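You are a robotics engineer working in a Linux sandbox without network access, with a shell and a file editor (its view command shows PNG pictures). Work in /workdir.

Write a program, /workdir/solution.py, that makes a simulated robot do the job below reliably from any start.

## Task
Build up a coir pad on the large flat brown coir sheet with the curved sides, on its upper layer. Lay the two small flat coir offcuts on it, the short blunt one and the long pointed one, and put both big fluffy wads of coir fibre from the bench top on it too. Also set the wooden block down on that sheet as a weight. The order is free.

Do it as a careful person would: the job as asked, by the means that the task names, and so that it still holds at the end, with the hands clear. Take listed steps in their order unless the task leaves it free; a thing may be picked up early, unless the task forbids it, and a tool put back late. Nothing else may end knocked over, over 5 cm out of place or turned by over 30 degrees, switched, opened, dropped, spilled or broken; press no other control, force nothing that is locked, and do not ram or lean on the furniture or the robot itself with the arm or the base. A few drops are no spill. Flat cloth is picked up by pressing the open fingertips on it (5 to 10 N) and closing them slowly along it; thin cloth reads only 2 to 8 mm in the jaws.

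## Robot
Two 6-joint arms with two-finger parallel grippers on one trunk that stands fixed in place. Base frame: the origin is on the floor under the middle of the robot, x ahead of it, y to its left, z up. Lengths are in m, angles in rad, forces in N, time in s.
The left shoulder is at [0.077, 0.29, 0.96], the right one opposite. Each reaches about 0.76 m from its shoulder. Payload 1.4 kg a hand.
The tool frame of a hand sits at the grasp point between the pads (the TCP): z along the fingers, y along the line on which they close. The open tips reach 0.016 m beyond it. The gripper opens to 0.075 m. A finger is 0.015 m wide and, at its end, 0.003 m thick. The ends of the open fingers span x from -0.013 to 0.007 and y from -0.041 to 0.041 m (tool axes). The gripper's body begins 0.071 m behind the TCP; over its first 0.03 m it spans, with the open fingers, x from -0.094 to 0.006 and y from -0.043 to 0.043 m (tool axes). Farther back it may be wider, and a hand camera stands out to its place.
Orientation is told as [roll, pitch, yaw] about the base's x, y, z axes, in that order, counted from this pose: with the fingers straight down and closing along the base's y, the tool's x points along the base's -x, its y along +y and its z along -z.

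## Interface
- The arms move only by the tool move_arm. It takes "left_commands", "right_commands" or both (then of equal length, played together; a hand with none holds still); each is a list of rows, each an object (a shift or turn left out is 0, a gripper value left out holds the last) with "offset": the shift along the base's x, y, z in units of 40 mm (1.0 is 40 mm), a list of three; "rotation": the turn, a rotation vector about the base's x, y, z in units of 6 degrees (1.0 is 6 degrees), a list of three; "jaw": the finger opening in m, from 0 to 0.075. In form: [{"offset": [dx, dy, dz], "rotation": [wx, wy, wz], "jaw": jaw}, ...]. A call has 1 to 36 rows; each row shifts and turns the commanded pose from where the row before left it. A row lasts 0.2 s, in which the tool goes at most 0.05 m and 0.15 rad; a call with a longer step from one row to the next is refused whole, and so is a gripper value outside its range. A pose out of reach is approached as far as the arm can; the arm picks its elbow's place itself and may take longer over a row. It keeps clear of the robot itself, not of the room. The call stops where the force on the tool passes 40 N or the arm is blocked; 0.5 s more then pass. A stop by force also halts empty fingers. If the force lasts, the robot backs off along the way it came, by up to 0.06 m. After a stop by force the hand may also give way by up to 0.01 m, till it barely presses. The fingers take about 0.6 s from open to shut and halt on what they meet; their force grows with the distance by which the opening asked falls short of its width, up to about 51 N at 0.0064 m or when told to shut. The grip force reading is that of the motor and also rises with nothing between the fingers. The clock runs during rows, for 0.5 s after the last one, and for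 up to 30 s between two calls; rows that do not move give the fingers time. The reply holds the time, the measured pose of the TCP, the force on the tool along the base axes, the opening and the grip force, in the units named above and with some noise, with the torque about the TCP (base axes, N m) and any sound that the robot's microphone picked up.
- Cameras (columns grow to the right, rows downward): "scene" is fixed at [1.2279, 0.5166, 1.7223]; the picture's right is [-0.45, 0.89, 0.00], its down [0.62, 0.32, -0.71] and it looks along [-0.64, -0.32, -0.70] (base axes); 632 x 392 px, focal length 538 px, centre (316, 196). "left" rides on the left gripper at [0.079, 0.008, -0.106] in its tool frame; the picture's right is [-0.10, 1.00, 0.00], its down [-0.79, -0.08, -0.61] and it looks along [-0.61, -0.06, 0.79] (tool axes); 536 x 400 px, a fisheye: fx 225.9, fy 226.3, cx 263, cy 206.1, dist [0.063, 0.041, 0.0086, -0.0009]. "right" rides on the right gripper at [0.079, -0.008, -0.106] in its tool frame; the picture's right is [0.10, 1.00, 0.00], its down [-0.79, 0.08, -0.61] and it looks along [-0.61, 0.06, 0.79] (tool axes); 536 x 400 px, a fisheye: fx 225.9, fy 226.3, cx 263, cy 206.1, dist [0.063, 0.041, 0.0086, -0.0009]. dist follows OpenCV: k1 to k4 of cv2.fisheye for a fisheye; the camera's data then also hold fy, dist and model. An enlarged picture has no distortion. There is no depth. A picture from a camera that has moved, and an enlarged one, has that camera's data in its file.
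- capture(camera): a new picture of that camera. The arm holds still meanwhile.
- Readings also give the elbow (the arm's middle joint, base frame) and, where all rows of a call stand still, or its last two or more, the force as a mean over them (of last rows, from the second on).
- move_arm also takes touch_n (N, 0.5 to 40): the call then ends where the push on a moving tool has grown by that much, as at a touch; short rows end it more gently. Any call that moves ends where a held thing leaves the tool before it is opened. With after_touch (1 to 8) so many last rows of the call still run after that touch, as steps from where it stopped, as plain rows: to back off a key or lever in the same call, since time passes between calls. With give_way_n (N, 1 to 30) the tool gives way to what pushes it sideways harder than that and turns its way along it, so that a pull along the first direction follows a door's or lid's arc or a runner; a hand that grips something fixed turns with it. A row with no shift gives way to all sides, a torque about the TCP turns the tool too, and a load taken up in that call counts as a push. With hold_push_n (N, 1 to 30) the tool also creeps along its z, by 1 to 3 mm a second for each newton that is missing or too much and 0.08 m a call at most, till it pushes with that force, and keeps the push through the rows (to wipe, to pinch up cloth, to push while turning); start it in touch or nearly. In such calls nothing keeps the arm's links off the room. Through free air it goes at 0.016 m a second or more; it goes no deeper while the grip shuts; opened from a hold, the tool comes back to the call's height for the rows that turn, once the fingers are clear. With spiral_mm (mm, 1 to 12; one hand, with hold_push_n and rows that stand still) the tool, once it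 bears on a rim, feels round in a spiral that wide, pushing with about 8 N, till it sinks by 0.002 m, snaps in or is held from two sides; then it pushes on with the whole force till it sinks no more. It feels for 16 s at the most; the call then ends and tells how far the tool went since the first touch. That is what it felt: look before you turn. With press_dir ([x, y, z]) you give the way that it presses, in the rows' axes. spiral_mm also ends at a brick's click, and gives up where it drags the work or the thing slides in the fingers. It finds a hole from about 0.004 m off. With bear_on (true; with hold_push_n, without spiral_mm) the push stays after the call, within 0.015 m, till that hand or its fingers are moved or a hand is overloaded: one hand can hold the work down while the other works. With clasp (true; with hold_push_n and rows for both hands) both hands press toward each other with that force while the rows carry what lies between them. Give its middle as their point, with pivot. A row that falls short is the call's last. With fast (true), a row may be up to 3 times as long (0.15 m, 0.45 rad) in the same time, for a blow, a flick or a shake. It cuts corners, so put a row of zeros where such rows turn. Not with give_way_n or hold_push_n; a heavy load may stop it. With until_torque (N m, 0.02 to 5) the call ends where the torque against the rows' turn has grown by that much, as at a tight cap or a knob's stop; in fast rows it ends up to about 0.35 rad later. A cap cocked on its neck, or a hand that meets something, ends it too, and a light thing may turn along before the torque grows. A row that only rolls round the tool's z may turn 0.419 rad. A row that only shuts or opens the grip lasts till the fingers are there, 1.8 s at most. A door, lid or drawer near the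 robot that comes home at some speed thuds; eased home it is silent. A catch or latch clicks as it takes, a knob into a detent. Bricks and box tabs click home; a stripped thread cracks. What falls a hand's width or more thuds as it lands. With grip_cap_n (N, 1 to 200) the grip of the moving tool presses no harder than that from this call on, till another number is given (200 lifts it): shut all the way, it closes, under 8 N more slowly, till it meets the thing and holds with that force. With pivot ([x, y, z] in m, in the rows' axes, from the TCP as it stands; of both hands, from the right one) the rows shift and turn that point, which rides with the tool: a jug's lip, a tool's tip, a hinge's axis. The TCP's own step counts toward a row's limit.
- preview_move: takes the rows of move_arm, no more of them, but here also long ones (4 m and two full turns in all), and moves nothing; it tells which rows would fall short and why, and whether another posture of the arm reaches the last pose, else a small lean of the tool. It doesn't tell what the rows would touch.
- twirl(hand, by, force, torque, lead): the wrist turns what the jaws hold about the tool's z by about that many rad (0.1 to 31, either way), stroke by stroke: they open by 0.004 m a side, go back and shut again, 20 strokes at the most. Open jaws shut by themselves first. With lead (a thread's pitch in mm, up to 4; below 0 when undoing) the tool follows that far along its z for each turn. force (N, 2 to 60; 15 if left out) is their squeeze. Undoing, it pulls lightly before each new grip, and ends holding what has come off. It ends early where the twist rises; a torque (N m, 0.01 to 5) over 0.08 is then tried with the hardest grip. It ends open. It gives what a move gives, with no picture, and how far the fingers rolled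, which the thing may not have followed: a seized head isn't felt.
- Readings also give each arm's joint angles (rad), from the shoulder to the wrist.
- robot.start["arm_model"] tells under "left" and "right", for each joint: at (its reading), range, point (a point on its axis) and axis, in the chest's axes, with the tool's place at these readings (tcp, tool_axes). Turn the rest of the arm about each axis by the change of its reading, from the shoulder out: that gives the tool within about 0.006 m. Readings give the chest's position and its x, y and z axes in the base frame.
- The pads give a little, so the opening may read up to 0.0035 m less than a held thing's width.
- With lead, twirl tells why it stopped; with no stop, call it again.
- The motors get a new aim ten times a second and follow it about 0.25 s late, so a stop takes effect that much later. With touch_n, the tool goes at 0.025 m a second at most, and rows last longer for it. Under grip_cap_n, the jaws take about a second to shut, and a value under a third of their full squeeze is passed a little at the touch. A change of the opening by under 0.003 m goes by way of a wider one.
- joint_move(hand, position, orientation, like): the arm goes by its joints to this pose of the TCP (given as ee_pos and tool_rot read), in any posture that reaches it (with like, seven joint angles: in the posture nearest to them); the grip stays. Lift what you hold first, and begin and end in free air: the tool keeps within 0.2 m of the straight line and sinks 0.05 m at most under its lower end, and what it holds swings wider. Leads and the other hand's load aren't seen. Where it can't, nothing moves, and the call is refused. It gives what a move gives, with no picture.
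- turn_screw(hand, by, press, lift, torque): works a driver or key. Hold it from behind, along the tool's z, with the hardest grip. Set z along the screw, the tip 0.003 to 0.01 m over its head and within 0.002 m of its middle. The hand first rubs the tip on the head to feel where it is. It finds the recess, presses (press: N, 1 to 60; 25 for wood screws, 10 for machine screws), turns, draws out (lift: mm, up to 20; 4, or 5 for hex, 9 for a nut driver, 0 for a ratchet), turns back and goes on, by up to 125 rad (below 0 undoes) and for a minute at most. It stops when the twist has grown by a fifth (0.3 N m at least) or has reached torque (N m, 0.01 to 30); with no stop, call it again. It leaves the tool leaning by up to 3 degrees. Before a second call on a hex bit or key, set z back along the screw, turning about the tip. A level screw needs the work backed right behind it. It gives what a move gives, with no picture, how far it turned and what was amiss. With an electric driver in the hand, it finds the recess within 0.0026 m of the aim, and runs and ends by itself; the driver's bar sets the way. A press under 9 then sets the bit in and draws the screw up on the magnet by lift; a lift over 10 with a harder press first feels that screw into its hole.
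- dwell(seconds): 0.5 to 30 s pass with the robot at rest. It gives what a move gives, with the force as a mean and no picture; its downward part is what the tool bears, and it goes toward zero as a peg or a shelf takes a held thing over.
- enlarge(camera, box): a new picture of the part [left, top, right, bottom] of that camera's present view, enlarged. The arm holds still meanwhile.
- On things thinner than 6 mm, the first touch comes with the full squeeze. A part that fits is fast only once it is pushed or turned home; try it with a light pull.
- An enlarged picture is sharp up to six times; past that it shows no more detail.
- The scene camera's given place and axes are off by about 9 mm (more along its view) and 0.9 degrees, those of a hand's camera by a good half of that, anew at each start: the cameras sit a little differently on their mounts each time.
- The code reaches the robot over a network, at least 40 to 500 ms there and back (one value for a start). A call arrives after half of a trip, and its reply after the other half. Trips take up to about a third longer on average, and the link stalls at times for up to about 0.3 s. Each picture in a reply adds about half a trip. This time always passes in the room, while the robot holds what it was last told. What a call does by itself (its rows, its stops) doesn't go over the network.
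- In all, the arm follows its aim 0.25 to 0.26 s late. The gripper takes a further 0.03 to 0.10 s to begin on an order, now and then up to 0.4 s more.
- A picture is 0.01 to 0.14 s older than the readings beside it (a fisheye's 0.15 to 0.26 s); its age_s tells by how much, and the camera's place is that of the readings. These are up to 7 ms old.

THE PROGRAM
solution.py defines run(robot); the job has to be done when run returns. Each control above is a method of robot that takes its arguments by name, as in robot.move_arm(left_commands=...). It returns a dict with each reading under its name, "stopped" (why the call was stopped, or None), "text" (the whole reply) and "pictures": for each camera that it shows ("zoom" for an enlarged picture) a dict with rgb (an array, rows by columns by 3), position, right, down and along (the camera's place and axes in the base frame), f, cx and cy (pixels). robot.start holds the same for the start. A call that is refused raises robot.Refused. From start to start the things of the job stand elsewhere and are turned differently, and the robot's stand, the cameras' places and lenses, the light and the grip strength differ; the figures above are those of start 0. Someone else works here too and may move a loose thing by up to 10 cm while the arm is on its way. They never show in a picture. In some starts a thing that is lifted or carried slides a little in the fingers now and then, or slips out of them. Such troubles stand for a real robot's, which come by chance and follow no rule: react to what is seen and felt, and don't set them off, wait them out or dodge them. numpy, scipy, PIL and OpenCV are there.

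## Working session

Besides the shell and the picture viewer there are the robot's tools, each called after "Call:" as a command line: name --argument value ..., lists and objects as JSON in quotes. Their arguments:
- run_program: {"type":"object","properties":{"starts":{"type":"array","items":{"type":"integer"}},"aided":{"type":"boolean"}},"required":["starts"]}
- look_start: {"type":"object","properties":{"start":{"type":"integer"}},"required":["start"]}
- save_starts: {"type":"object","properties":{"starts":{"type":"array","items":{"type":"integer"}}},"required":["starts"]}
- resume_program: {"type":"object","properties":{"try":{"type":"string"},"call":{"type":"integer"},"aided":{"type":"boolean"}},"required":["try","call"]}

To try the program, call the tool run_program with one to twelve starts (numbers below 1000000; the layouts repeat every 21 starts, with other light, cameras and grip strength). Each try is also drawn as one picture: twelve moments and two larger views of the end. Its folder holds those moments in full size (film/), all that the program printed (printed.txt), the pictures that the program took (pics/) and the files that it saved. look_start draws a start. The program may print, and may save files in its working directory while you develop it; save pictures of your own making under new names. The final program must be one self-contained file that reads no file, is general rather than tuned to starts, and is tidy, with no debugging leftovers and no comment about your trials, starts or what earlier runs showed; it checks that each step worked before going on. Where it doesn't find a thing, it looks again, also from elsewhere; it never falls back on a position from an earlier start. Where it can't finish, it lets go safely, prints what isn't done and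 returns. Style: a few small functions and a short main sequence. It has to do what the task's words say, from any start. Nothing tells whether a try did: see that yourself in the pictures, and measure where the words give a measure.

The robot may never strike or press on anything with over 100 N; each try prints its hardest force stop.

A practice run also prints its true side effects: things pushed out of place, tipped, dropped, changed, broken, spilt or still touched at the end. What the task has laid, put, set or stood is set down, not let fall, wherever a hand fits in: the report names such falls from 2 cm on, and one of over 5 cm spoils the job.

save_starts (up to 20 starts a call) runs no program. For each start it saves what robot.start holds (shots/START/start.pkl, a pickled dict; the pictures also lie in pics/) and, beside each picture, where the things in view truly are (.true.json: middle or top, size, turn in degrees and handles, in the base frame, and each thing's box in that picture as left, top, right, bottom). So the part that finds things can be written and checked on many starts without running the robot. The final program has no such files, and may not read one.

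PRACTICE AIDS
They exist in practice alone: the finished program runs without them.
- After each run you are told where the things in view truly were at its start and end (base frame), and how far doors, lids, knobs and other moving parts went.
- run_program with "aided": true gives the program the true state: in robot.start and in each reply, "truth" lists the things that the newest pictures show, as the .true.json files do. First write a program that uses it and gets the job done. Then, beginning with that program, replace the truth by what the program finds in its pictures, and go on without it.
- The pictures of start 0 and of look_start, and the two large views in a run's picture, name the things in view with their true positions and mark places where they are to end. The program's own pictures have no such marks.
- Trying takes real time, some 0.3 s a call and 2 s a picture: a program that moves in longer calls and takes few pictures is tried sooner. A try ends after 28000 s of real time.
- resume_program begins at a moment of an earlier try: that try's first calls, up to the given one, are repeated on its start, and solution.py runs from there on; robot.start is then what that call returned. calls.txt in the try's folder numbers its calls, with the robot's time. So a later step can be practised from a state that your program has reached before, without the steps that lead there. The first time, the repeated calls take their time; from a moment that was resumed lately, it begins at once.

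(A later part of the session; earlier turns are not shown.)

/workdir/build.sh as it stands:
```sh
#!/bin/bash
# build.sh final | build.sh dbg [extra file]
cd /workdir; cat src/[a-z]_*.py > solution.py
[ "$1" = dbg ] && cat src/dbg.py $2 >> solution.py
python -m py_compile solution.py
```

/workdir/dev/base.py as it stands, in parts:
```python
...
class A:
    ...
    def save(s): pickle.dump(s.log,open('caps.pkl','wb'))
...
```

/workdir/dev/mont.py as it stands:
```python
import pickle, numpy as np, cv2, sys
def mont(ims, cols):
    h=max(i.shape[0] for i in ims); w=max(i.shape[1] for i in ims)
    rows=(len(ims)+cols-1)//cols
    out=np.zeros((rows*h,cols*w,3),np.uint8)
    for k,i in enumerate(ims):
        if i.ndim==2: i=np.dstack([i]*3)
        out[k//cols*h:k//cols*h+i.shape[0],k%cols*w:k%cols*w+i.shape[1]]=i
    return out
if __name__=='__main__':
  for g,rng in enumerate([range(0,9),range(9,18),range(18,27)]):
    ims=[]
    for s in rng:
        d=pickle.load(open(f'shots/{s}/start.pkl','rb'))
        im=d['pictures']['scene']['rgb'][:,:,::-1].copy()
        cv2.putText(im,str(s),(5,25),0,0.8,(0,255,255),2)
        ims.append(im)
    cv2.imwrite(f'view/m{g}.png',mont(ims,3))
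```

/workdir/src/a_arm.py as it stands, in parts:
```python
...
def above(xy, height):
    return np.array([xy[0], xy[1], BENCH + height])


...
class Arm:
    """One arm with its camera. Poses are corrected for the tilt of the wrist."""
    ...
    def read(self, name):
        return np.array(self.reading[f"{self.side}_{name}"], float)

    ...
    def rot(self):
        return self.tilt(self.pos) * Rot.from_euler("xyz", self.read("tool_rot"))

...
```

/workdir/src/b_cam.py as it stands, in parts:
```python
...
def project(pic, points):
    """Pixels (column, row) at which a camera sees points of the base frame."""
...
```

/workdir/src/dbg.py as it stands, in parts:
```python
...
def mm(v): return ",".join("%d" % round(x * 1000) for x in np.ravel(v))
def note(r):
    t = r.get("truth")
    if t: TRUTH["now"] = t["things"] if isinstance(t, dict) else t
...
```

View /tmp/e238.png

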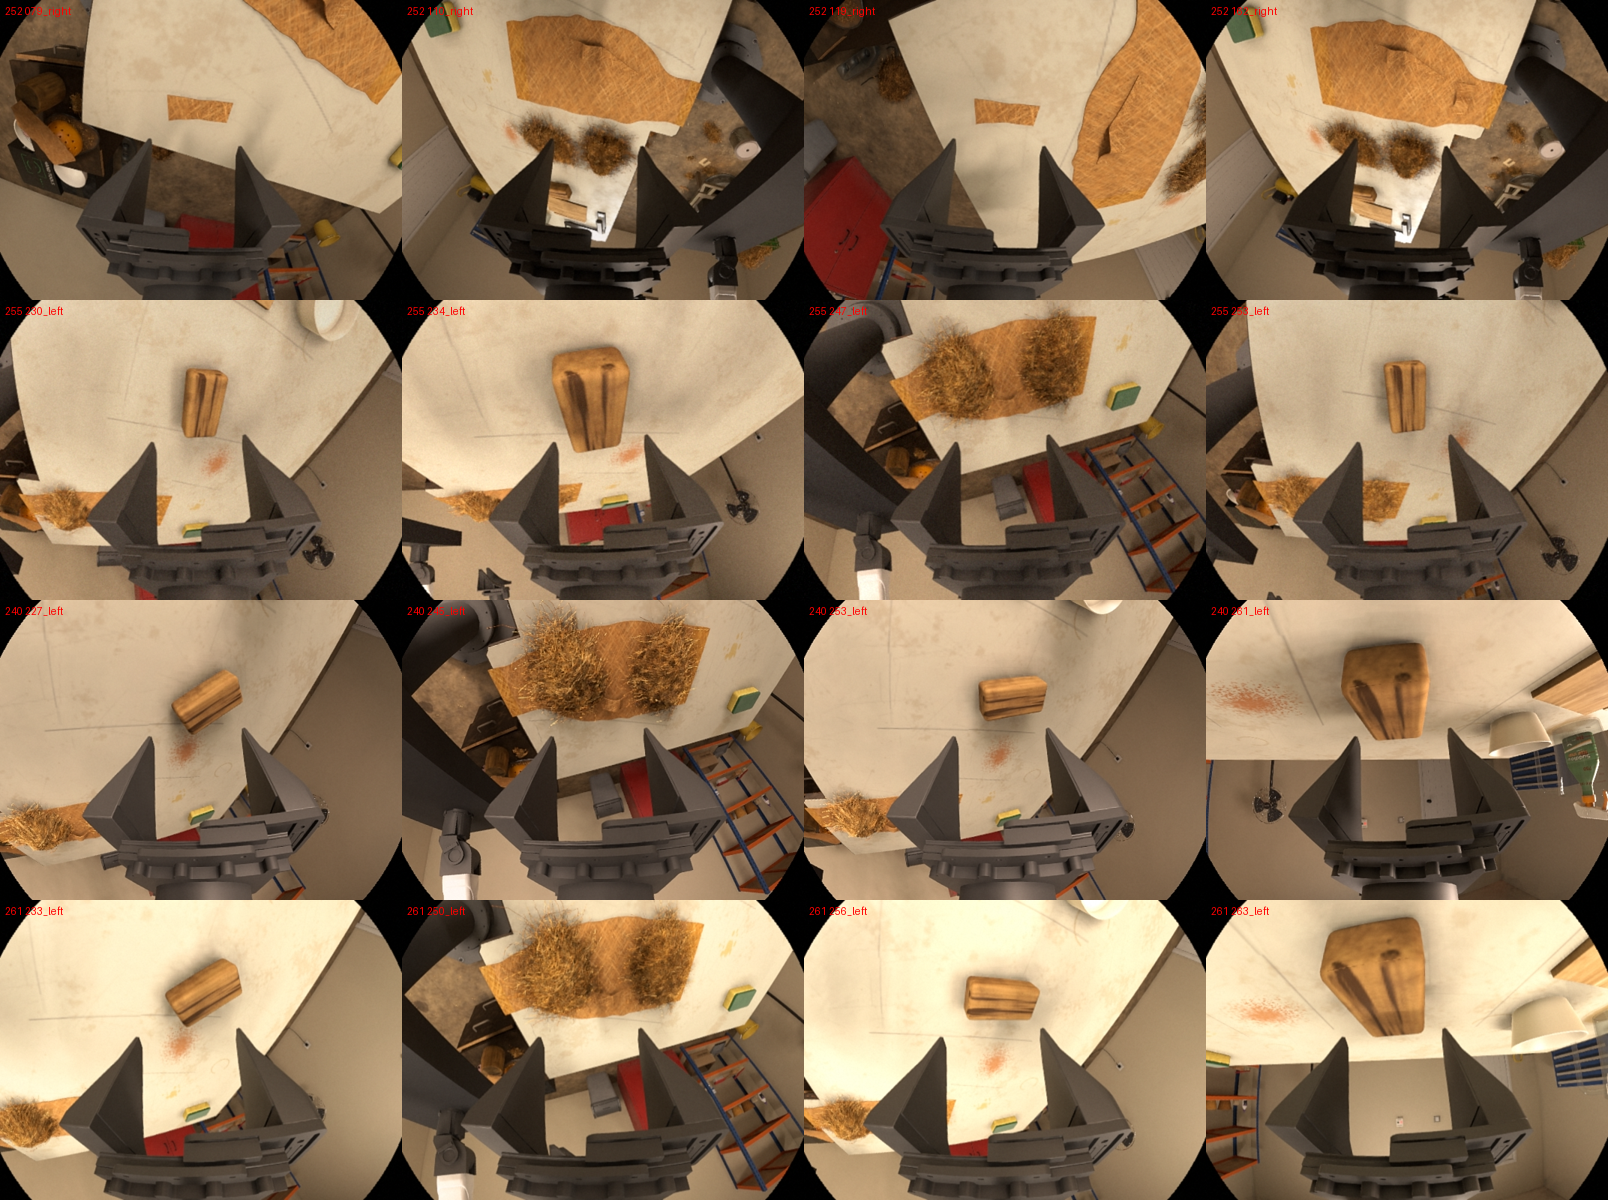

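Call:
run_program --starts '[244,245,246,247,248,249,250,251,253,256,259,273]'

```text
start 244: the program ran to its end; ended at 383 s after 212 calls; force stops 0; side effects: none; picture: runs/056_start244/film.png
truly, at the start (base frame, m): narrow coir offcut middle [0.43, -0.35, 0.751], its own corners [[0.388, -0.346, 0.751], [0.4, -0.377, 0.751], [0.468, -0.353, 0.751], [0.464, -0.326, 0.751]], 100% lying open; pale coir ply middle [0.465, -0.129, 0.752], its own corners [[0.296, -0.065, 0.752], [0.299, -0.164, 0.752], [0.632, -0.226, 0.752], [0.637, -0.043, 0.752]], 100% lying open; pointed coir offcut middle [0.317, -0.282, 0.751], its own corners [[0.239, -0.284, 0.751], [0.239, -0.29, 0.751], [0.397, -0.283, 0.751], [0.392, -0.254, 0.751]], 100% lying open; coir wad middle [0.433, 0.063, 0.77]; coir wad middle [0.601, 0.082, 0.763]; wooden pressing block middle [0.486, 0.295, 0.77], turned -170.0 degrees; long coir sheet middle [0.475, -0.129, 0.751], its own corners [[0.276, -0.064, 0.751], [0.278, -0.164, 0.751], [0.672, -0.226, 0.751], [0.679, -0.046, 0.751]], 100% lying open
truly, at the end (base frame, m): narrow coir offcut middle [0.362, -0.105, 0.758], its own corners [[0.353, -0.14, 0.753], [0.385, -0.131, 0.753], [0.366, -0.073, 0.753], [0.339, -0.078, 0.755]], 100% lying open; pale coir ply middle [0.465, -0.129, 0.752], its own corners [[0.296, -0.066, 0.752], [0.299, -0.165, 0.752], [0.633, -0.225, 0.752], [0.637, -0.041, 0.752]], 100% lying open; pointed coir offcut middle [0.455, -0.169, 0.757], its own corners [[0.383, -0.142, 0.759], [0.38, -0.147, 0.76], [0.522, -0.202, 0.765], [0.529, -0.173, 0.767]], 100% lying open; coir wad middle [0.397, -0.106, 0.782]; coir wad middle [0.591, -0.138, 0.765]; wooden pressing block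 middle [0.495, -0.116, 0.773], turned 110.0 degrees; stapler arm middle [0.395, 0.498, 0.788], turned to -0.0 degrees (shut 0.0, open 5.0); black stapler middle [0.395, 0.5, 0.77], turned -82.0 degrees; plywood glue board middle [0.57, 0.485, 0.754], turned -90.0 degrees; wooden stirring stick middle [0.56, 0.585, 0.753], turned 2.0 degrees; long coir sheet middle [0.475, -0.129, 0.751], its own corners [[0.276, -0.065, 0.751], [0.278, -0.165, 0.751], [0.673, -0.225, 0.751], [0.678, -0.044, 0.751]], 100% lying open; kitchen scale middle [0.48, 0.71, 0.759], turned 90.0 degrees
truly, parts that move: stapler arm turns from 0 (shut) to 5 (open) degrees: -0 at the start, -0 to -0 on the way, -0 at the end

start 245: the program ran to its end; ended at 381 s after 212 calls; force stops 0; side effects: none; picture: runs/056_start245/film.png
truly, at the start (base frame, m): narrow coir offcut middle [0.38, -0.25, 0.751], its own corners [[0.338, -0.246, 0.751], [0.35, -0.277, 0.751], [0.418, -0.253, 0.751], [0.414, -0.226, 0.751]], 100% lying open; pale coir ply middle [0.415, -0.029, 0.752], its own corners [[0.246, 0.035, 0.752], [0.249, -0.064, 0.752], [0.582, -0.126, 0.752], [0.587, 0.057, 0.752]], 100% lying open; pointed coir offcut middle [0.267, -0.182, 0.751], its own corners [[0.189, -0.184, 0.751], [0.189, -0.19, 0.751], [0.347, -0.183, 0.751], [0.342, -0.154, 0.751]], 100% lying open; coir wad middle [0.383, 0.163, 0.77]; coir wad middle [0.551, 0.182, 0.763]; wooden pressing block middle [0.44, 0.368, 0.77], turned 14.0 degrees; long coir sheet middle [0.425, -0.029, 0.751], its own corners [[0.226, 0.036, 0.751], [0.228, -0.064, 0.751], [0.622, -0.126, 0.751], [0.629, 0.054, 0.751]], 100% lying open; stapler arm middle [0.345, 0.598, 0.788], turned to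 -0.0 degrees (shut 0.0, open 5.0); sponge middle [0.7, -0.086, 0.766]; black stapler middle [0.345, 0.6, 0.77], turned -82.0 degrees
truly, at the end (base frame, m): narrow coir offcut middle [0.308, -0.016, 0.757], its own corners [[0.292, -0.052, 0.755], [0.326, -0.049, 0.756], [0.322, 0.017, 0.755], [0.294, 0.021, 0.756]], 100% lying open; pale coir ply middle [0.415, -0.029, 0.752], its own corners [[0.246, 0.033, 0.752], [0.249, -0.066, 0.752], [0.583, -0.125, 0.752], [0.587, 0.059, 0.752]], 100% lying open; pointed coir offcut middle [0.392, -0.078, 0.757], its own corners [[0.323, -0.047, 0.753], [0.32, -0.052, 0.753], [0.457, -0.113, 0.755], [0.465, -0.084, 0.753]], 100% lying open; coir wad middle [0.355, -0.007, 0.774]; coir wad middle [0.542, -0.029, 0.765]; wooden pressing block middle [0.447, -0.017, 0.772], turned -79.0 degrees; black stapler middle [0.345, 0.6, 0.77], turned -82.0 degrees; plywood glue board middle [0.52, 0.585, 0.754], turned -90.0 degrees; wooden stirring stick middle [0.51, 0.685, 0.753], turned 2.0 degrees
truly, parts that move: stapler arm turns from 0 (shut) to 5 (open) degrees: -0 at the start, -0 to -0 on the way, -0 at the end

start 246: the program ran to its end; ended at 370 s after 223 calls; force stops 0; side effects: none; picture: runs/056_start246/film.png
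truly, at the start (base frame, m): narrow coir offcut middle [0.38, -0.3, 0.751], its own corners [[0.338, -0.296, 0.751], [0.35, -0.327, 0.751], [0.418, -0.303, 0.751], [0.414, -0.276, 0.751]], 100% lying open; pale coir ply middle [0.415, -0.079, 0.752], its own corners [[0.246, -0.015, 0.752], [0.249, -0.114, 0.752], [0.582, -0.176, 0.752], [0.587, 0.007, 0.752]], 100% lying open; pointed coir offcut middle [0.267, -0.232, 0.751], its own corners [[0.189, -0.234, 0.751], [0.189, -0.24, 0.751], [0.347, -0.233, 0.751], [0.342, -0.204, 0.751]], 100% lying open; coir wad middle [0.383, 0.113, 0.77]; coir wad middle [0.551, 0.132, 0.763]; wooden pressing block middle [0.591, 0.273, 0.77], turned 85.0 degrees; long coir sheet middle [0.425, -0.079, 0.751], its own corners [[0.226, -0.014, 0.751], [0.228, -0.114, 0.751], [0.622, -0.176, 0.751], [0.629, 0.004, 0.751]], 100% lying open
truly, at the end (base frame, m): narrow coir offcut middle [0.304, -0.052, 0.757], its own corners [[0.292, -0.09, 0.755], [0.325, -0.083, 0.755], [0.314, -0.018, 0.755], [0.287, -0.018, 0.756]], 100% lying open; pale coir ply middle [0.412, -0.08, 0.752], its own corners [[0.243, -0.017, 0.752], [0.246, -0.116, 0.752], [0.579, -0.177, 0.752], [0.584, 0.007, 0.752]], 100% lying open; pointed coir offcut middle [0.398, -0.123, 0.757], its own corners [[0.325, -0.099, 0.757], [0.322, -0.104, 0.758], [0.467, -0.151, 0.766], [0.473, -0.122, 0.767]], 100% lying open; coir wad middle [0.341, -0.065, 0.779]; coir wad middle [0.53, -0.093, 0.765]; wooden pressing block middle [0.43, -0.063, 0.773], turned -80.0 degrees; stapler arm middle [0.345, 0.548, 0.788], turned to -0.0 degrees (shut 0.0, open 5.0); black stapler middle [0.345, 0.55, 0.77], turned -82.0 degrees; plywood glue board middle [0.52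, 0.535, 0.754], turned -90.0 degrees; wooden stirring stick middle [0.51, 0.635, 0.753], turned 2.0 degrees; long coir sheet middle [0.422, -0.08, 0.751], its own corners [[0.223, -0.016, 0.751], [0.225, -0.116, 0.751], [0.619, -0.177, 0.751], [0.625, 0.004, 0.751]], 100% lying open; kitchen scale middle [0.43, 0.76, 0.759], turned 90.0 degrees
truly, parts that move: stapler arm turns from 0 (shut) to 5 (open) degrees: -0 at the start, -0 to -0 on the way, -0 at the end

start 247: the program ran to its end; ended at 368 s after 233 calls; force stops 0; side effects: none; picture: runs/056_start247/film.png
truly, at the start (base frame, m): narrow coir offcut middle [0.38, -0.3, 0.751], its own corners [[0.338, -0.295, 0.751], [0.35, -0.327, 0.751], [0.418, -0.303, 0.751], [0.414, -0.276, 0.751]], 100% lying open; pale coir ply middle [0.415, -0.079, 0.752], its own corners [[0.246, -0.015, 0.752], [0.249, -0.114, 0.752], [0.582, -0.176, 0.752], [0.587, 0.007, 0.752]], 100% lying open; pointed coir offcut middle [0.267, -0.232, 0.751], its own corners [[0.189, -0.234, 0.751], [0.189, -0.24, 0.751], [0.347, -0.233, 0.751], [0.342, -0.204, 0.751]], 100% lying open; coir wad middle [0.383, 0.113, 0.77]; coir wad middle [0.551, 0.132, 0.763]; wooden pressing block middle [0.466, 0.346, 0.77], turned -60.0 degrees; long coir sheet middle [0.425, -0.079, 0.751], its own corners [[0.226, -0.014, 0.751], [0.228, -0.114, 0.751], [0.622, -0.176, 0.751], [0.629, 0.004, 0.751]], 100% lying open; sponge middle [0.7, -0.117, 0.766]
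truly, at the end (base frame, m): narrow coir offcut middle [0.301, -0.055, 0.757], its own corners [[0.291, -0.094, 0.757], [0.324, -0.086, 0.756], [0.309, -0.02, 0.754], [0.281, -0.022, 0.756]], 100% lying open; pale coir ply middle [0.414, -0.079, 0.752], its own corners [[0.245, -0.016, 0.752], [0.248, -0.115, 0.752], [0.581, -0.176, 0.752], [0.586, 0.008, 0.752]], 100% lying open; pointed coir offcut middle [0.402, -0.14, 0.765], its own corners [[0.341, -0.113, 0.758], [0.342, -0.111, 0.753], [0.457, -0.138, 0.769], [0.438, -0.132, 0.792]], 72% lying open; coir wad middle [0.339, -0.056, 0.777]; coir wad middle [0.529, -0.099, 0.765]; wooden pressing block middle [0.433, -0.068, 0.772], turned -80.0 degrees; stapler arm middle [0.345, 0.548, 0.788], turned to -0.0 degrees (shut 0.0, open 5.0); black stapler middle [0.345, 0.55, 0.77], turned -82.0 degrees; plywood glue board middle [0.52, 0.535, 0.754], turned -90.0 degrees; wooden stirring stick middle [0.51, 0.635, 0.753], turned 2.0 degrees; long coir sheet middle [0.424, -0.079, 0.751], its own corners [[0.225, -0.015, 0.751], [0.227, -0.116, 0.751], [0.621, -0.176, 0.751], [0.627, 0.004, 0.751]], 100% lying open; kitchen scale middle [0.43, 0.76, 0.759], turned 90.0 degrees
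truly, parts that move: stapler arm turns from 0 (shut) to 5 (open) degrees: -0 at the start, -0 to -0 on the way, -0 at the end

start 248: the program ran to its end; ended at 351 s after 215 calls; force stops 0; side effects: none; picture: runs/056_start248/film.png
truly, at the start (base frame, m): narrow coir offcut middle [0.38, -0.3, 0.751], its own corners [[0.338, -0.296, 0.751], [0.35, -0.327, 0.751], [0.418, -0.303, 0.751], [0.414, -0.276, 0.751]], 100% lying open; pale coir ply middle [0.415, -0.079, 0.752], its own corners [[0.246, -0.015, 0.752], [0.249, -0.114, 0.752], [0.582, -0.176, 0.752], [0.587, 0.007, 0.752]], 100% lying open; pointed coir offcut middle [0.267, -0.232, 0.751], its own corners [[0.189, -0.234, 0.751], [0.189, -0.24, 0.751], [0.347, -0.233, 0.751], [0.342, -0.204, 0.751]], 100% lying open; coir wad middle [0.383, 0.113, 0.77]; coir wad middle [0.551, 0.132, 0.763]; wooden pressing block middle [0.534, 0.305, 0.77], turned -136.0 degrees; long coir sheet middle [0.425, -0.079, 0.751], its own corners [[0.226, -0.014, 0.751], [0.228, -0.114, 0.751], [0.622, -0.176, 0.751], [0.629, 0.004, 0.751]], 100% lying open; stapler arm middle [0.345, 0.548, 0.788], turned to -0.0 degrees (shut 0.0, open 5.0); black stapler middle [0.345, 0.55, 0.77], turned -82.0 degrees; plywood glue board middle [0.52, 0.535, 0.754], turned -90.0 degrees
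truly, at the end (base frame, m): pale coir ply middle [0.418, -0.083, 0.752], its own corners [[0.249, -0.019, 0.752], [0.252, -0.118, 0.752], [0.585, -0.18, 0.752], [0.591, 0.003, 0.752]], 100% lying open; pointed coir offcut middle [0.415, -0.126, 0.757], its own corners [[0.346, -0.095, 0.753], [0.343, -0.1, 0.754], [0.481, -0.162, 0.767], [0.49, -0.134, 0.767]], 100% lying open; coir wad middle [0.348, -0.055, 0.776]; coir wad middle [0.547, -0.087, 0.765]; wooden pressing block middle [0.443, -0.067, 0.773], turned 100.0 degrees; stapler arm middle [0.345, 0.548, 0.788], turned to -0.0 degrees (shut 0.0, open 5.0); black stapler middle [0.345, 0.55, 0.77], turned -82.0 degrees; plywood glue board middle [0.52, 0.535, 0.754], turned -90.0 degrees; wooden stirring stick middle [0.51, 0.635, 0.753], turned 2.0 degrees; long coir sheet middle [0.428, -0.083, 0.751], its own corners [[0.229, -0.018, 0.751], [0.231, -0.118, 0.751], [0.625, -0.18, 0.751], [0.632, 0.0, 0.751]], 100% lying open; kitchen scale middle [0.43, 0.76, 0.759], turned 90.0 degrees
truly, parts that move: stapler arm turns from 0 (shut) to 5 (open) degrees: -0 at the start, -0 to -0 on the way, -0 at the end

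start 249: the program ran to its end; ended at 411 s after 248 calls; force stops 0; side effects: none; picture: runs/056_start249/film.png
truly, at the start (base frame, m): narrow coir offcut middle [0.43, -0.25, 0.751], its own corners [[0.388, -0.246, 0.751], [0.4, -0.277, 0.751], [0.468, -0.253, 0.751], [0.464, -0.226, 0.751]], 100% lying open; pale coir ply middle [0.465, -0.029, 0.752], its own corners [[0.296, 0.035, 0.752], [0.299, -0.064, 0.752], [0.632, -0.126, 0.752], [0.637, 0.057, 0.752]], 100% lying open; pointed coir offcut middle [0.317, -0.182, 0.751], its own corners [[0.239, -0.184, 0.751], [0.239, -0.19, 0.751], [0.397, -0.183, 0.751], [0.392, -0.154, 0.751]], 100% lying open; coir wad middle [0.433, 0.163, 0.77]; coir wad middle [0.601, 0.182, 0.763]; wooden pressing block middle [0.449, 0.395, 0.77], turned -57.0 degrees; long coir sheet middle [0.475, -0.029, 0.751], its own corners [[0.276, 0.036, 0.751], [0.278, -0.064, 0.751], [0.672, -0.126, 0.751], [0.679, 0.054, 0.751]], 100% lying open
truly, at the end (base frame, m): narrow coir offcut middle [0.349, -0.011, 0.759], its own corners [[0.328, -0.042, 0.753], [0.361, -0.044, 0.753], [0.366, 0.019, 0.753], [0.339, 0.026, 0.753]], 100% lying open; pale coir ply middle [0.465, -0.03, 0.752], its own corners [[0.296, 0.033, 0.752], [0.299, -0.066, 0.752], [0.632, -0.126, 0.752], [0.637, 0.057, 0.752]], 100% lying open; pointed coir offcut middle [0.449, -0.081, 0.757], its own corners [[0.381, -0.049, 0.753], [0.378, -0.054, 0.753], [0.514, -0.116, 0.756], [0.522, -0.087, 0.754]], 100% lying open; coir wad middle [0.4, -0.012, 0.774]; coir wad middle [0.596, -0.034, 0.765]; wooden pressing block middle [0.5, -0.02, 0.772], turned -80.0 degrees; stapler arm middle [0.395, 0.598, 0.788], turned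 to -0.0 degrees (shut 0.0, open 5.0); black stapler middle [0.395, 0.6, 0.77], turned -82.0 degrees; plywood glue board middle [0.57, 0.585, 0.754], turned -90.0 degrees
truly, parts that move: stapler arm turns from 0 (shut) to 5 (open) degrees: -0 at the start, -0 to -0 on the way, -0 at the end

start 250: the program ran to its end; ended at 455 s after 258 calls; force stops 0; side effects: none; picture: runs/056_start250/film.png
truly, at the start (base frame, m): narrow coir offcut middle [0.48, -0.3, 0.751], its own corners [[0.438, -0.295, 0.751], [0.45, -0.327, 0.751], [0.518, -0.303, 0.751], [0.514, -0.276, 0.751]], 100% lying open; pale coir ply middle [0.515, -0.079, 0.752], its own corners [[0.346, -0.015, 0.752], [0.349, -0.114, 0.752], [0.682, -0.176, 0.752], [0.687, 0.007, 0.752]], 100% lying open; pointed coir offcut middle [0.367, -0.232, 0.751], its own corners [[0.289, -0.234, 0.751], [0.289, -0.24, 0.751], [0.447, -0.233, 0.751], [0.442, -0.204, 0.751]], 100% lying open; coir wad middle [0.483, 0.113, 0.77]; coir wad middle [0.651, 0.132, 0.763]; wooden pressing block middle [0.558, 0.373, 0.77], turned 89.0 degrees; long coir sheet middle [0.525, -0.079, 0.751], its own corners [[0.326, -0.014, 0.751], [0.328, -0.114, 0.751], [0.722, -0.176, 0.751], [0.729, 0.004, 0.751]], 100% lying open
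truly, at the end (base frame, m): pale coir ply middle [0.514, -0.088, 0.752], its own corners [[0.341, -0.035, 0.752], [0.35, -0.134, 0.752], [0.686, -0.175, 0.752], [0.68, 0.008, 0.752]], 100% lying open; pointed coir offcut middle [0.54, -0.149, 0.757], its own corners [[0.473, -0.116, 0.754], [0.47, -0.121, 0.754], [0.604, -0.186, 0.756], [0.613, -0.158, 0.754]], 100% lying open; coir wad middle [0.443, -0.079, 0.78]; coir wad middle [0.64, -0.082, 0.765]; wooden pressing block middle [0.541, -0.084, 0.773], turned 104.0 degrees; stapler arm middle [0.445, 0.548, 0.788], turned to -0.0 degrees (shut 0.0, open 5.0); black stapler middle [0.445, 0.55, 0.77], turned -82.0 degrees; plywood glue board middle [0.62, 0.535, 0.754], turned -90.0 degrees
truly, parts that move: stapler arm turns from 0 (shut) to 5 (open) degrees: -0 at the start, -0 to -0 on the way, -0 at the end

start 251: the program ran to its end; ended at 356 s after 211 calls; force stops 0; side effects: none; picture: runs/056_start251/film.png
truly, at the start (base frame, m): narrow coir offcut middle [0.38, -0.3, 0.751], its own corners [[0.338, -0.296, 0.751], [0.35, -0.327, 0.751], [0.418, -0.303, 0.751], [0.414, -0.276, 0.751]], 100% lying open; pale coir ply middle [0.415, -0.079, 0.752], its own corners [[0.246, -0.015, 0.752], [0.249, -0.114, 0.752], [0.582, -0.176, 0.752], [0.587, 0.007, 0.752]], 100% lying open; pointed coir offcut middle [0.267, -0.232, 0.751], its own corners [[0.189, -0.234, 0.751], [0.189, -0.24, 0.751], [0.347, -0.233, 0.751], [0.342, -0.204, 0.751]], 100% lying open; coir wad middle [0.383, 0.113, 0.77]; coir wad middle [0.551, 0.132, 0.763]; wooden pressing block middle [0.382, 0.316, 0.77], turned -8.0 degrees; long coir sheet middle [0.425, -0.079, 0.751], its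 own corners [[0.226, -0.014, 0.751], [0.228, -0.114, 0.751], [0.622, -0.176, 0.751], [0.629, 0.004, 0.751]], 100% lying open; stapler arm middle [0.345, 0.548, 0.788], turned to -0.0 degrees (shut 0.0, open 5.0)
truly, at the end (base frame, m): narrow coir offcut middle [0.298, -0.06, 0.758], its own corners [[0.286, -0.097, 0.753], [0.319, -0.091, 0.755], [0.31, -0.028, 0.753], [0.282, -0.026, 0.754]], 100% lying open; pale coir ply middle [0.414, -0.083, 0.752], its own corners [[0.246, -0.019, 0.752], [0.248, -0.118, 0.752], [0.581, -0.181, 0.752], [0.587, 0.002, 0.752]], 100% lying open; pointed coir offcut middle [0.405, -0.131, 0.759], its own corners [[0.335, -0.103, 0.762], [0.332, -0.108, 0.763], [0.471, -0.163, 0.769], [0.48, -0.134, 0.769]], 100% lying open; coir wad middle [0.345, -0.051, 0.776]; coir wad middle [0.534, -0.094, 0.765]; wooden pressing block middle [0.44, -0.076, 0.773], turned -79.0 degrees; stapler arm middle [0.345, 0.548, 0.788], turned to -0.0 degrees (shut 0.0, open 5.0); black stapler middle [0.345, 0.55, 0.77], turned -82.0 degrees; plywood glue board middle [0.52, 0.535, 0.754], turned -90.0 degrees; wooden stirring stick middle [0.51, 0.635, 0.753], turned 2.0 degrees; long coir sheet middle [0.424, -0.083, 0.751], its own corners [[0.226, -0.018, 0.751], [0.227, -0.118, 0.751], [0.621, -0.181, 0.751], [0.628, -0.001, 0.751]], 100% lying open; kitchen scale middle [0.43, 0.76, 0.759], turned 90.0 degrees
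truly, parts that move: stapler arm turns from 0 (shut) to 5 (open) degrees: -0 at the start, -0 to -0 on the way, -0 at the end

start 253: the program ran to its end; ended at 412 s after 237 calls; force stops 0; side effects: none; picture: runs/056_start253/film.png
truly, at the start (base frame, m): narrow coir offcut middle [0.43, -0.3, 0.751], its own corners [[0.388, -0.296, 0.751], [0.4, -0.327, 0.751], [0.468, -0.303, 0.751], [0.464, -0.276, 0.751]], 100% lying open; pale coir ply middle [0.465, -0.079, 0.752], its own corners [[0.296, -0.015, 0.752], [0.299, -0.114, 0.752], [0.632, -0.176, 0.752], [0.637, 0.007, 0.752]], 100% lying open; pointed coir offcut middle [0.317, -0.232, 0.751], its own corners [[0.239, -0.234, 0.751], [0.239, -0.24, 0.751], [0.397, -0.233, 0.751], [0.392, -0.204, 0.751]], 100% lying open; coir wad middle [0.433, 0.113, 0.77]; coir wad middle [0.601, 0.132, 0.763]; wooden pressing block middle [0.53, 0.337, 0.77], turned 116.0 degrees; long coir sheet middle [0.475, -0.079, 0.751], its own corners [[0.276, -0.014, 0.751], [0.278, -0.114, 0.751], [0.672, -0.176, 0.751], [0.679, 0.004, 0.751]], 100% lying open
truly, at the end (base frame, m): narrow coir offcut middle [0.344, -0.075, 0.757], its own corners [[0.337, -0.114, 0.753], [0.368, -0.104, 0.758], [0.351, -0.039, 0.753], [0.324, -0.04, 0.753]], 100% lying open; pale coir ply middle [0.476, -0.098, 0.752], its own corners [[0.303, -0.047, 0.752], [0.313, -0.146, 0.752], [0.649, -0.183, 0.752], [0.641, 0.0, 0.752]], 100% lying open; pointed coir offcut middle [0.475, -0.151, 0.756], its own corners [[0.398, -0.148, 0.758], [0.397, -0.154, 0.758], [0.553, -0.158, 0.756], [0.551, -0.128, 0.753]], 100% lying open; coir wad middle [0.404, -0.089, 0.772]; coir wad middle [0.602, -0.095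, 0.765]; wooden pressing block middle [0.506, -0.088, 0.773], turned 111.0 degrees; stapler arm middle [0.395, 0.548, 0.788], turned to -0.0 degrees (shut 0.0, open 5.0); black stapler middle [0.395, 0.55, 0.77], turned -82.0 degrees; plywood glue board middle [0.57, 0.535, 0.754], turned -90.0 degrees; wooden stirring stick middle [0.56, 0.635, 0.753], turned 2.0 degrees; long coir sheet middle [0.486, -0.098, 0.751], its own corners [[0.283, -0.048, 0.751], [0.292, -0.147, 0.751], [0.689, -0.181, 0.751], [0.683, 0.0, 0.751]], 100% lying open
truly, parts that move: stapler arm turns from 0 (shut) to 5 (open) degrees: -0 at the start, -0 to -0 on the way, -0 at the end

start 256: the program ran to its end; ended at 344 s after 215 calls; force stops 0; side effects: none; picture: runs/056_start256/film.png
truly, at the start (base frame, m): narrow coir offcut middle [0.38, -0.25, 0.751], its own corners [[0.338, -0.246, 0.751], [0.35, -0.277, 0.751], [0.418, -0.253, 0.751], [0.414, -0.226, 0.751]], 100% lying open; pale coir ply middle [0.415, -0.029, 0.752], its own corners [[0.246, 0.035, 0.752], [0.249, -0.064, 0.752], [0.582, -0.126, 0.752], [0.587, 0.057, 0.752]], 100% lying open; pointed coir offcut middle [0.267, -0.182, 0.751], its own corners [[0.189, -0.184, 0.751], [0.189, -0.19, 0.751], [0.347, -0.183, 0.751], [0.342, -0.154, 0.751]], 100% lying open; coir wad middle [0.383, 0.163, 0.77]; coir wad middle [0.551, 0.182, 0.763]; wooden pressing block middle [0.405, 0.329, 0.77], turned -95.0 degrees; long coir sheet middle [0.425, -0.029, 0.751], its own corners [[0.226, 0.036, 0.751], [0.228, -0.064, 0.751], [0.622, -0.126, 0.751], [0.629, 0.054, 0.751]], 100% lying open
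truly, at the end (base frame, m): narrow coir offcut middle [0.312, -0.006, 0.758], its own corners [[0.311, -0.042, 0.754], [0.34, -0.026, 0.753], [0.309, 0.026, 0.753], [0.284, 0.015, 0.755]], 100% lying open; pale coir ply middle [0.417, -0.027, 0.752], its own corners [[0.247, 0.032, 0.752], [0.252, -0.067, 0.752], [0.586, -0.121, 0.752], [0.588, 0.063, 0.752]], 100% lying open; pointed coir offcut middle [0.406, -0.073, 0.758], its own corners [[0.339, -0.042, 0.76], [0.336, -0.046, 0.76], [0.471, -0.108, 0.753], [0.479, -0.079, 0.753]], 100% lying open; coir wad middle [0.345, 0.012, 0.78]; coir wad middle [0.544, -0.025, 0.765]; wooden pressing block middle [0.449, -0.011, 0.772], turned 101.0 degrees; plywood glue board middle [0.52, 0.585, 0.754], turned -90.0 degrees; wooden stirring stick middle [0.51, 0.685, 0.753], turned 2.0 degrees
truly, parts that move: stapler arm turns from 0 (shut) to 5 (open) degrees: -0 at the start, -0 to -0 on the way, -0 at the end

start 259: the program ran to its end; ended at 385 s after 213 calls; force stops 0; side effects: none; picture: runs/056_start259/film.png
truly, at the start (base frame, m): narrow coir offcut middle [0.48, -0.25, 0.751], its own corners [[0.438, -0.246, 0.751], [0.45, -0.277, 0.751], [0.518, -0.253, 0.751], [0.514, -0.226, 0.751]], 100% lying open; pale coir ply middle [0.515, -0.029, 0.752], its own corners [[0.346, 0.035, 0.752], [0.349, -0.064, 0.752], [0.682, -0.126, 0.752], [0.687, 0.057, 0.752]], 100% lying open; pointed coir offcut middle [0.367, -0.182, 0.751], its own corners [[0.289, -0.184, 0.751], [0.289, -0.19, 0.751], [0.447, -0.183, 0.751], [0.442, -0.154, 0.751]], 100% lying open; coir wad middle [0.483, 0.163, 0.77]; coir wad middle [0.651, 0.182, 0.763]; wooden pressing block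 middle [0.669, 0.301, 0.77], turned 47.0 degrees; long coir sheet middle [0.525, -0.029, 0.751], its own corners [[0.326, 0.036, 0.751], [0.328, -0.064, 0.751], [0.722, -0.126, 0.751], [0.729, 0.054, 0.751]], 100% lying open
truly, at the end (base frame, m): narrow coir offcut middle [0.406, -0.011, 0.759], its own corners [[0.392, -0.044, 0.753], [0.426, -0.04, 0.753], [0.415, 0.019, 0.753], [0.388, 0.018, 0.755]], 100% lying open; pale coir ply middle [0.512, -0.03, 0.752], its own corners [[0.342, 0.03, 0.752], [0.347, -0.068, 0.752], [0.681, -0.124, 0.752], [0.683, 0.06, 0.752]], 100% lying open; pointed coir offcut middle [0.513, -0.068, 0.756], its own corners [[0.44, -0.043, 0.757], [0.437, -0.048, 0.758], [0.583, -0.098, 0.76], [0.59, -0.069, 0.76]], 100% lying open; coir wad middle [0.446, -0.007, 0.781]; coir wad middle [0.636, -0.034, 0.766]; wooden pressing block middle [0.54, -0.017, 0.773], turned -79.0 degrees; stapler arm middle [0.445, 0.598, 0.788], turned to -0.0 degrees (shut 0.0, open 5.0); black stapler middle [0.445, 0.6, 0.77], turned -82.0 degrees; plywood glue board middle [0.62, 0.585, 0.754], turned -90.0 degrees
truly, parts that move: stapler arm turns from 0 (shut) to 5 (open) degrees: -0 at the start, -0 to -0 on the way, -0 at the end

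start 273: the program ran to its end; ended at 409 s after 268 calls; force stops 0; side effects: none; picture: runs/056_start273/film.png
truly, at the start (base frame, m): narrow coir offcut middle [0.48, -0.25, 0.751], its own corners [[0.438, -0.246, 0.751], [0.45, -0.277, 0.751], [0.518, -0.253, 0.751], [0.514, -0.226, 0.751]], 100% lying open; pale coir ply middle [0.515, -0.029, 0.752], its own corners [[0.346, 0.035, 0.752], [0.349, -0.064, 0.752], [0.682, -0.126, 0.752], [0.687, 0.057, 0.752]], 100% lying open; pointed coir offcut middle [0.367, -0.182, 0.751], its own corners [[0.289, -0.184, 0.751], [0.289, -0.19, 0.751], [0.447, -0.183, 0.751], [0.442, -0.154, 0.751]], 100% lying open; coir wad middle [0.483, 0.163, 0.77]; coir wad middle [0.651, 0.182, 0.763]; wooden pressing block middle [0.641, 0.409, 0.77], turned -167.0 degrees; long coir sheet middle [0.525, -0.029, 0.751], its own corners [[0.326, 0.036, 0.751], [0.328, -0.064, 0.751], [0.722, -0.126, 0.751], [0.729, 0.054, 0.751]], 100% lying open; stapler arm middle [0.445, 0.598, 0.788], turned to -0.0 degrees (shut 0.0, open 5.0); black stapler middle [0.445, 0.6, 0.77], turned -82.0 degrees
truly, at the end (base frame, m): narrow coir offcut middle [0.423, -0.037, 0.754], its own corners [[0.421, 0.004, 0.753], [0.392, -0.013, 0.755], [0.424, -0.075, 0.753], [0.45, -0.068, 0.753]], 100% lying open; pale coir ply middle [0.518, -0.035, 0.752], its own corners [[0.345, 0.016, 0.752], [0.355, -0.083, 0.752], [0.691, -0.12, 0.752], [0.683, 0.064, 0.752]], 100% lying open; pointed coir offcut middle [0.51, -0.09, 0.759], its own corners [[0.444, -0.056, 0.755], [0.441, -0.06, 0.756], [0.574, -0.126, 0.76], [0.58, -0.097, 0.756]], 100% lying open; coir wad middle [0.453, -0.03, 0.775]; coir wad middle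 [0.647, -0.03, 0.765]; wooden pressing block middle [0.547, -0.016, 0.772], turned 106.0 degrees; stapler arm middle [0.445, 0.598, 0.788], turned to -0.0 degrees (shut 0.0, open 5.0); black stapler middle [0.445, 0.6, 0.77], turned -82.0 degrees; plywood glue board middle [0.62, 0.585, 0.754], turned -90.0 degrees
truly, parts that move: stapler arm turns from 0 (shut) to 5 (open) degrees: -0 at the start, -0 to -0 on the way, -0 at the end
```

```bash
cd /workdir; cat runs/056_*/printed.txt; for d in runs/056_*; do echo "${d##*start} R: $(ls $d/pics/ | grep right.png | cut -d_ -f1 | tail -n +7| tr '\n' ' ') L: $(ls $d/pics/ | grep left.png | cut -d_ -f1 | tail -n +7 | tr '\n' ' ')"; done | grep '^\(247\|248\|249\|250\|253\|273\)'
python - <<'EOF'
from PIL import Image, ImageDraw
import glob
g=lambda s,h: sorted(glob.glob(f'/workdir/runs/056_start{s}/pics/*_{h}.png'))
a,b,c=g(247,'right'),g(248,'right'),g(250,'right')
fs=[a[8],a[9],a[-1],g(247,'left')[-1],b[8],b[-1],c[8],c[-1]]
o=Image.new('RGB',(4*480,2*300))
for i,f in enumerate(fs):
    m=Image.open(f).crop((90,0,442,220)).resize((480,300),Image.BICUBIC); ImageDraw.Draw(m).text((5,5),f[23:],fill='red'); o.paste(m,((i%4)*480,(i//4)*300))
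o.save('/tmp/ends.png')
EOF
```

```text
247 R: 024 029 068 071 077 123 127 130 133  L: 156 159 162 186 189 192 196 215 218 221 224 230 236 240 243 248 266 269 
248 R: 024 029 069 073 078 115 118 121 125  L: 147 151 154 178 181 184 188 210 213 216 219 226 245 248 
249 R: 024 029 072 075 081 109 112 118 157 161 164 167  L: 189 192 195 218 221 224 228 249 252 255 258 264 281 284 
250 R: 025 029 075 078 084 113 116 121 159 163 166 169  L: 192 195 202 226 230 233 236 258 261 264 267 275 293 296 
253 R: 025 030 073 076 082 122 126 129 132  L: 154 157 160 184 187 190 194 215 219 222 225 231 239 243 247 251 271 275 
273 R: 024 029 069 072 078 105 108 113 154 158 161 164  L: 186 190 193 216 219 223 226 246 249 252 255 262 268 272 275 280 302 305 
```

View /tmp/ends.png

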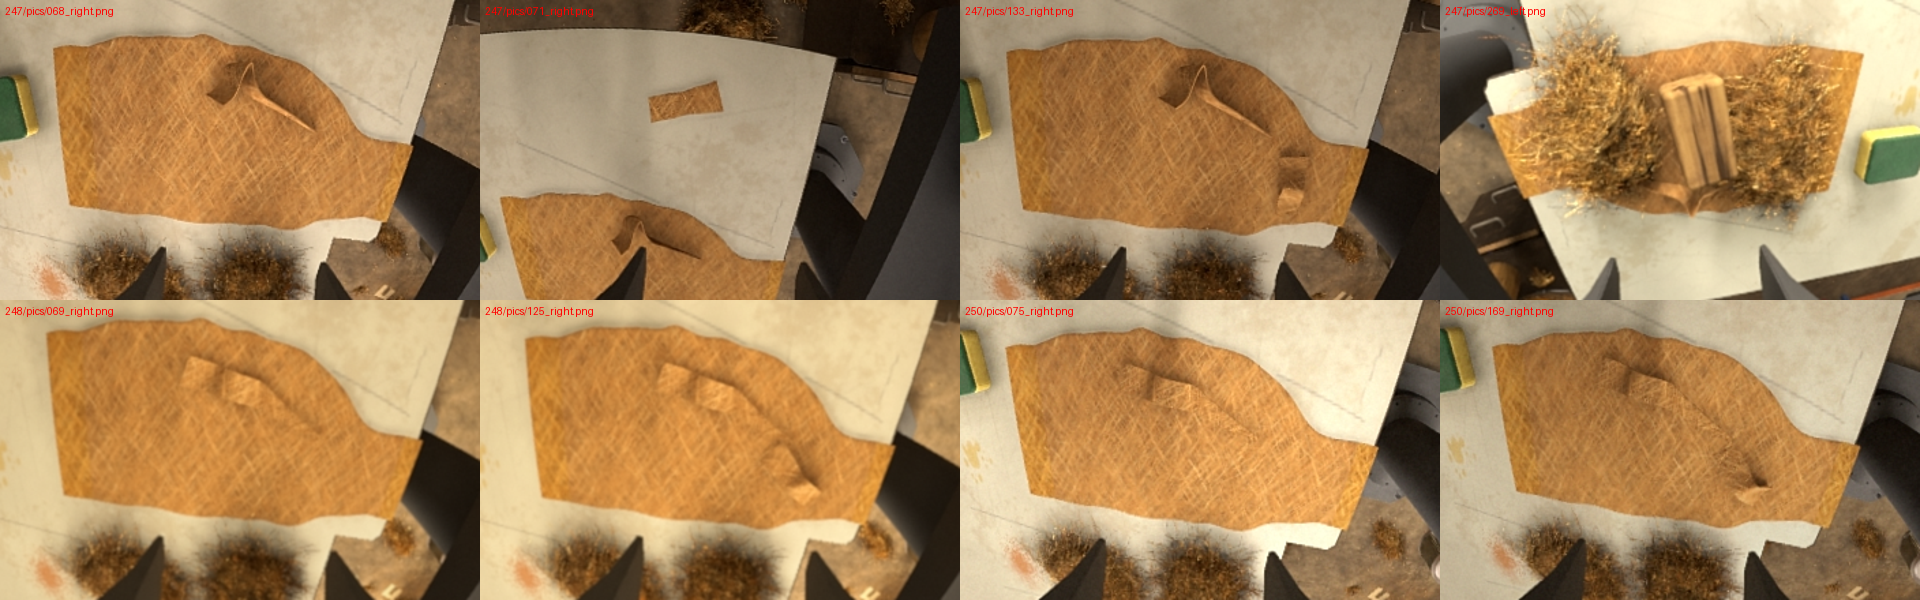

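```bash
cd /workdir; sed -n 22,62p runs/056_start247/calls.txt | tr '\n' ';'; cat dev/x7.py; cat dev/sn.py
```

```text
22 25.1 s move_arm;23 26.0 s move_arm;24 27.1 s dwell;25 27.3 s capture;26 28.2 s move_arm;27 29.1 s move_arm;28 30.1 s move_arm;29 30.9 s move_arm;30 31.9 s move_arm;31 34.6 s move_arm;32 35.6 s move_arm;33 36.7 s move_arm;34 37.8 s move_arm;35 38.8 s move_arm;36 39.9 s move_arm;37 41.0 s move_arm;38 42.6 s move_arm;39 46.7 s move_arm;40 56.1 s move_arm;41 57.4 s move_arm;42 59.1 s move_arm;43 61.3 s move_arm;44 63.0 s move_arm;45 65.5 s move_arm;46 66.7 s move_arm;47 68.1 s move_arm;48 69.5 s move_arm;49 70.6 s move_arm;50 74.5 s move_arm;51 76.3 s move_arm;52 77.6 s move_arm;53 78.7 s move_arm;54 80.3 s move_arm;55 81.5 s dwell;56 81.7 s capture;57 83.9 s move_arm;58 85.1 s dwell;59 85.2 s capture;60 90.7 s move_arm;61 91.7 s move_arm;62 92.6 s move_arm;
def snap(arm, tag):
    p = arm.robot.enlarge(camera="scene", box=box_round(arm))["pictures"]["zoom"]
    q = arm.robot.capture(camera=arm.side); note(q); q = q["pictures"][arm.side]
    _S[0] += 1
    a = cv2.resize(np.ascontiguousarray(p["rgb"]), (536, 400))
    cv2.imwrite("s%02d_%s.png" % (_S[0], tag), np.vstack([a, q["rgb"]])[:, :, ::-1])
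_S = [0]
def box_round(arm):
    c = project(arm.robot.start["pictures"]["scene"], above(arm.pos, 0.03))
    return [int(c[0] - 48), int(c[1] - 36), int(c[0] + 48), int(c[1] + 36)]
_rel3 = Arm.release
def _rel4(self, *a):
    if SNAP: snap(self, "held")
    _rel3(self, *a)
    if SNAP: snap(self, "released")
Arm.release = _rel4
_pat = pat
def pat(arm, *a):
    res("   before pat", state())
    if SNAP: snap(arm, "risen")
    _pat(arm, *a)
    if SNAP: snap(arm, "patted")
SNAP = False
def run(robot):
    left, right, job = Arm(robot, "left"), Arm(robot, "right"), Job(robot)
    job.trouble_in(left.park)
    job.work(right, [("the first offcut", 1, lay_offcut, check_offcut),
                     ("the second offcut", 2, lay_offcut, check_offcut), ("ends", 1, tuck_in, check_rim)])
import sys,glob,cv2,numpy as np
from mont import mont
ims=[]
for d in sys.argv[2:]:
    for f in sorted(glob.glob('/workdir/runs/%s*/s[0-9]*.png'%d)):
        im=cv2.resize(cv2.imread(f),None,fx=.7,fy=.7); cv2.putText(im,f.split('/')[-2][-8:]+' '+f.split('/')[-1][:-4],(3,14),0,0.5,(0,255,255),1); ims.append(im)
cv2.imwrite('/workdir/view/t.png',mont(ims,int(sys.argv[1])))
```

```bash
cd /workdir; cat > dev/x12.py <<'EOF'
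import json
def run(robot):
    arm = Arm(robot, "right")
    q = robot.capture(camera="right"); note(q); q = q["pictures"]["right"]
    sc = robot.capture(camera="scene")["pictures"]["scene"]
    c = project(sc, above(arm.pos, 0.03))
    p = robot.enlarge(camera="scene", box=[int(c[0] - 48), int(c[1] - 36), int(c[0] + 48), int(c[1] + 36)])["pictures"]["zoom"]
    a = cv2.resize(np.ascontiguousarray(p["rgb"]), (536, 400))
    cv2.imwrite("s01.png", np.vstack([a, q["rgb"]])[:, :, ::-1])
    print(mm(arm.pos), arm.rot.as_euler("ZXY", degrees=True).round(1), arm.gap, arm.read("wrist_force"))
EOF
./build.sh dbg dev/x12.py
```

```text
(no output)
```

Call:
resume_program --try "056_start247" --call 43

```text
start 247: the program ran to its end; ended at 62 s after 3 calls; force stops 0; side effects: offcut wedge is still touched; picture: runs/057_start247/film.png
truly, at the start (base frame, m): narrow coir offcut middle [0.38, -0.3, 0.751], its own corners [[0.338, -0.295, 0.751], [0.35, -0.327, 0.751], [0.418, -0.303, 0.751], [0.414, -0.276, 0.751]], 100% lying open; pale coir ply middle [0.415, -0.079, 0.752], its own corners [[0.246, -0.015, 0.752], [0.249, -0.114, 0.752], [0.582, -0.176, 0.752], [0.587, 0.007, 0.752]], 100% lying open; pointed coir offcut middle [0.267, -0.232, 0.751], its own corners [[0.189, -0.234, 0.751], [0.189, -0.24, 0.751], [0.347, -0.233, 0.751], [0.342, -0.204, 0.751]], 100% lying open; coir wad middle [0.383, 0.113, 0.77]; coir wad middle [0.551, 0.132, 0.763]; wooden pressing block middle [0.466, 0.346, 0.77], turned -60.0 degrees; long coir sheet middle [0.425, -0.079, 0.751], its own corners [[0.226, -0.014, 0.751], [0.228, -0.114, 0.751], [0.622, -0.176, 0.751], [0.629, 0.004, 0.751]], 100% lying open; sponge middle [0.7, -0.117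, 0.766]
truly, at the end (base frame, m): narrow coir offcut middle [0.38, -0.3, 0.751], its own corners [[0.338, -0.295, 0.751], [0.35, -0.327, 0.751], [0.418, -0.303, 0.751], [0.414, -0.276, 0.751]], 100% lying open; pale coir ply middle [0.415, -0.079, 0.752], its own corners [[0.246, -0.015, 0.752], [0.249, -0.114, 0.752], [0.582, -0.176, 0.752], [0.587, 0.007, 0.752]], 100% lying open; pointed coir offcut middle [0.411, -0.116, 0.808], its own corners [[0.396, -0.082, 0.761], [0.394, -0.086, 0.758], [0.422, -0.139, 0.808], [0.427, -0.11, 0.809]], 40% lying open; coir wad middle [0.383, 0.113, 0.77]; coir wad middle [0.551, 0.132, 0.763]; wooden pressing block middle [0.466, 0.346, 0.77], turned -60.0 degrees; long coir sheet middle [0.425, -0.079, 0.751], its own corners [[0.226, -0.014, 0.751], [0.228, -0.114, 0.751], [0.622, -0.176, 0.751], [0.629, 0.004, 0.751]], 100% lying open; stapler arm middle [0.345, 0.548, 0.788], turned to -0.0 degrees (shut 0.0, open 5.0); black stapler middle [0.345, 0.55, 0.77], turned -82.0 degrees; sponge middle [0.7, -0.117, 0.766]; plywood glue board middle [0.52, 0.535, 0.754], turned -90.0 degrees; wooden stirring stick middle [0.51, 0.635, 0.753], turned 2.0 degrees; kitchen scale middle [0.43, 0.76, 0.759], turned 90.0 degrees
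truly, parts that move: stapler arm turns from 0 (shut) to 5 (open) degrees: -0 at the start, -0 to -0 on the way, -0 at the end
414,-118,838 [80.4 -3.8 -0.8] 0.0035 [-6.3 -4.9 -0.1]
```

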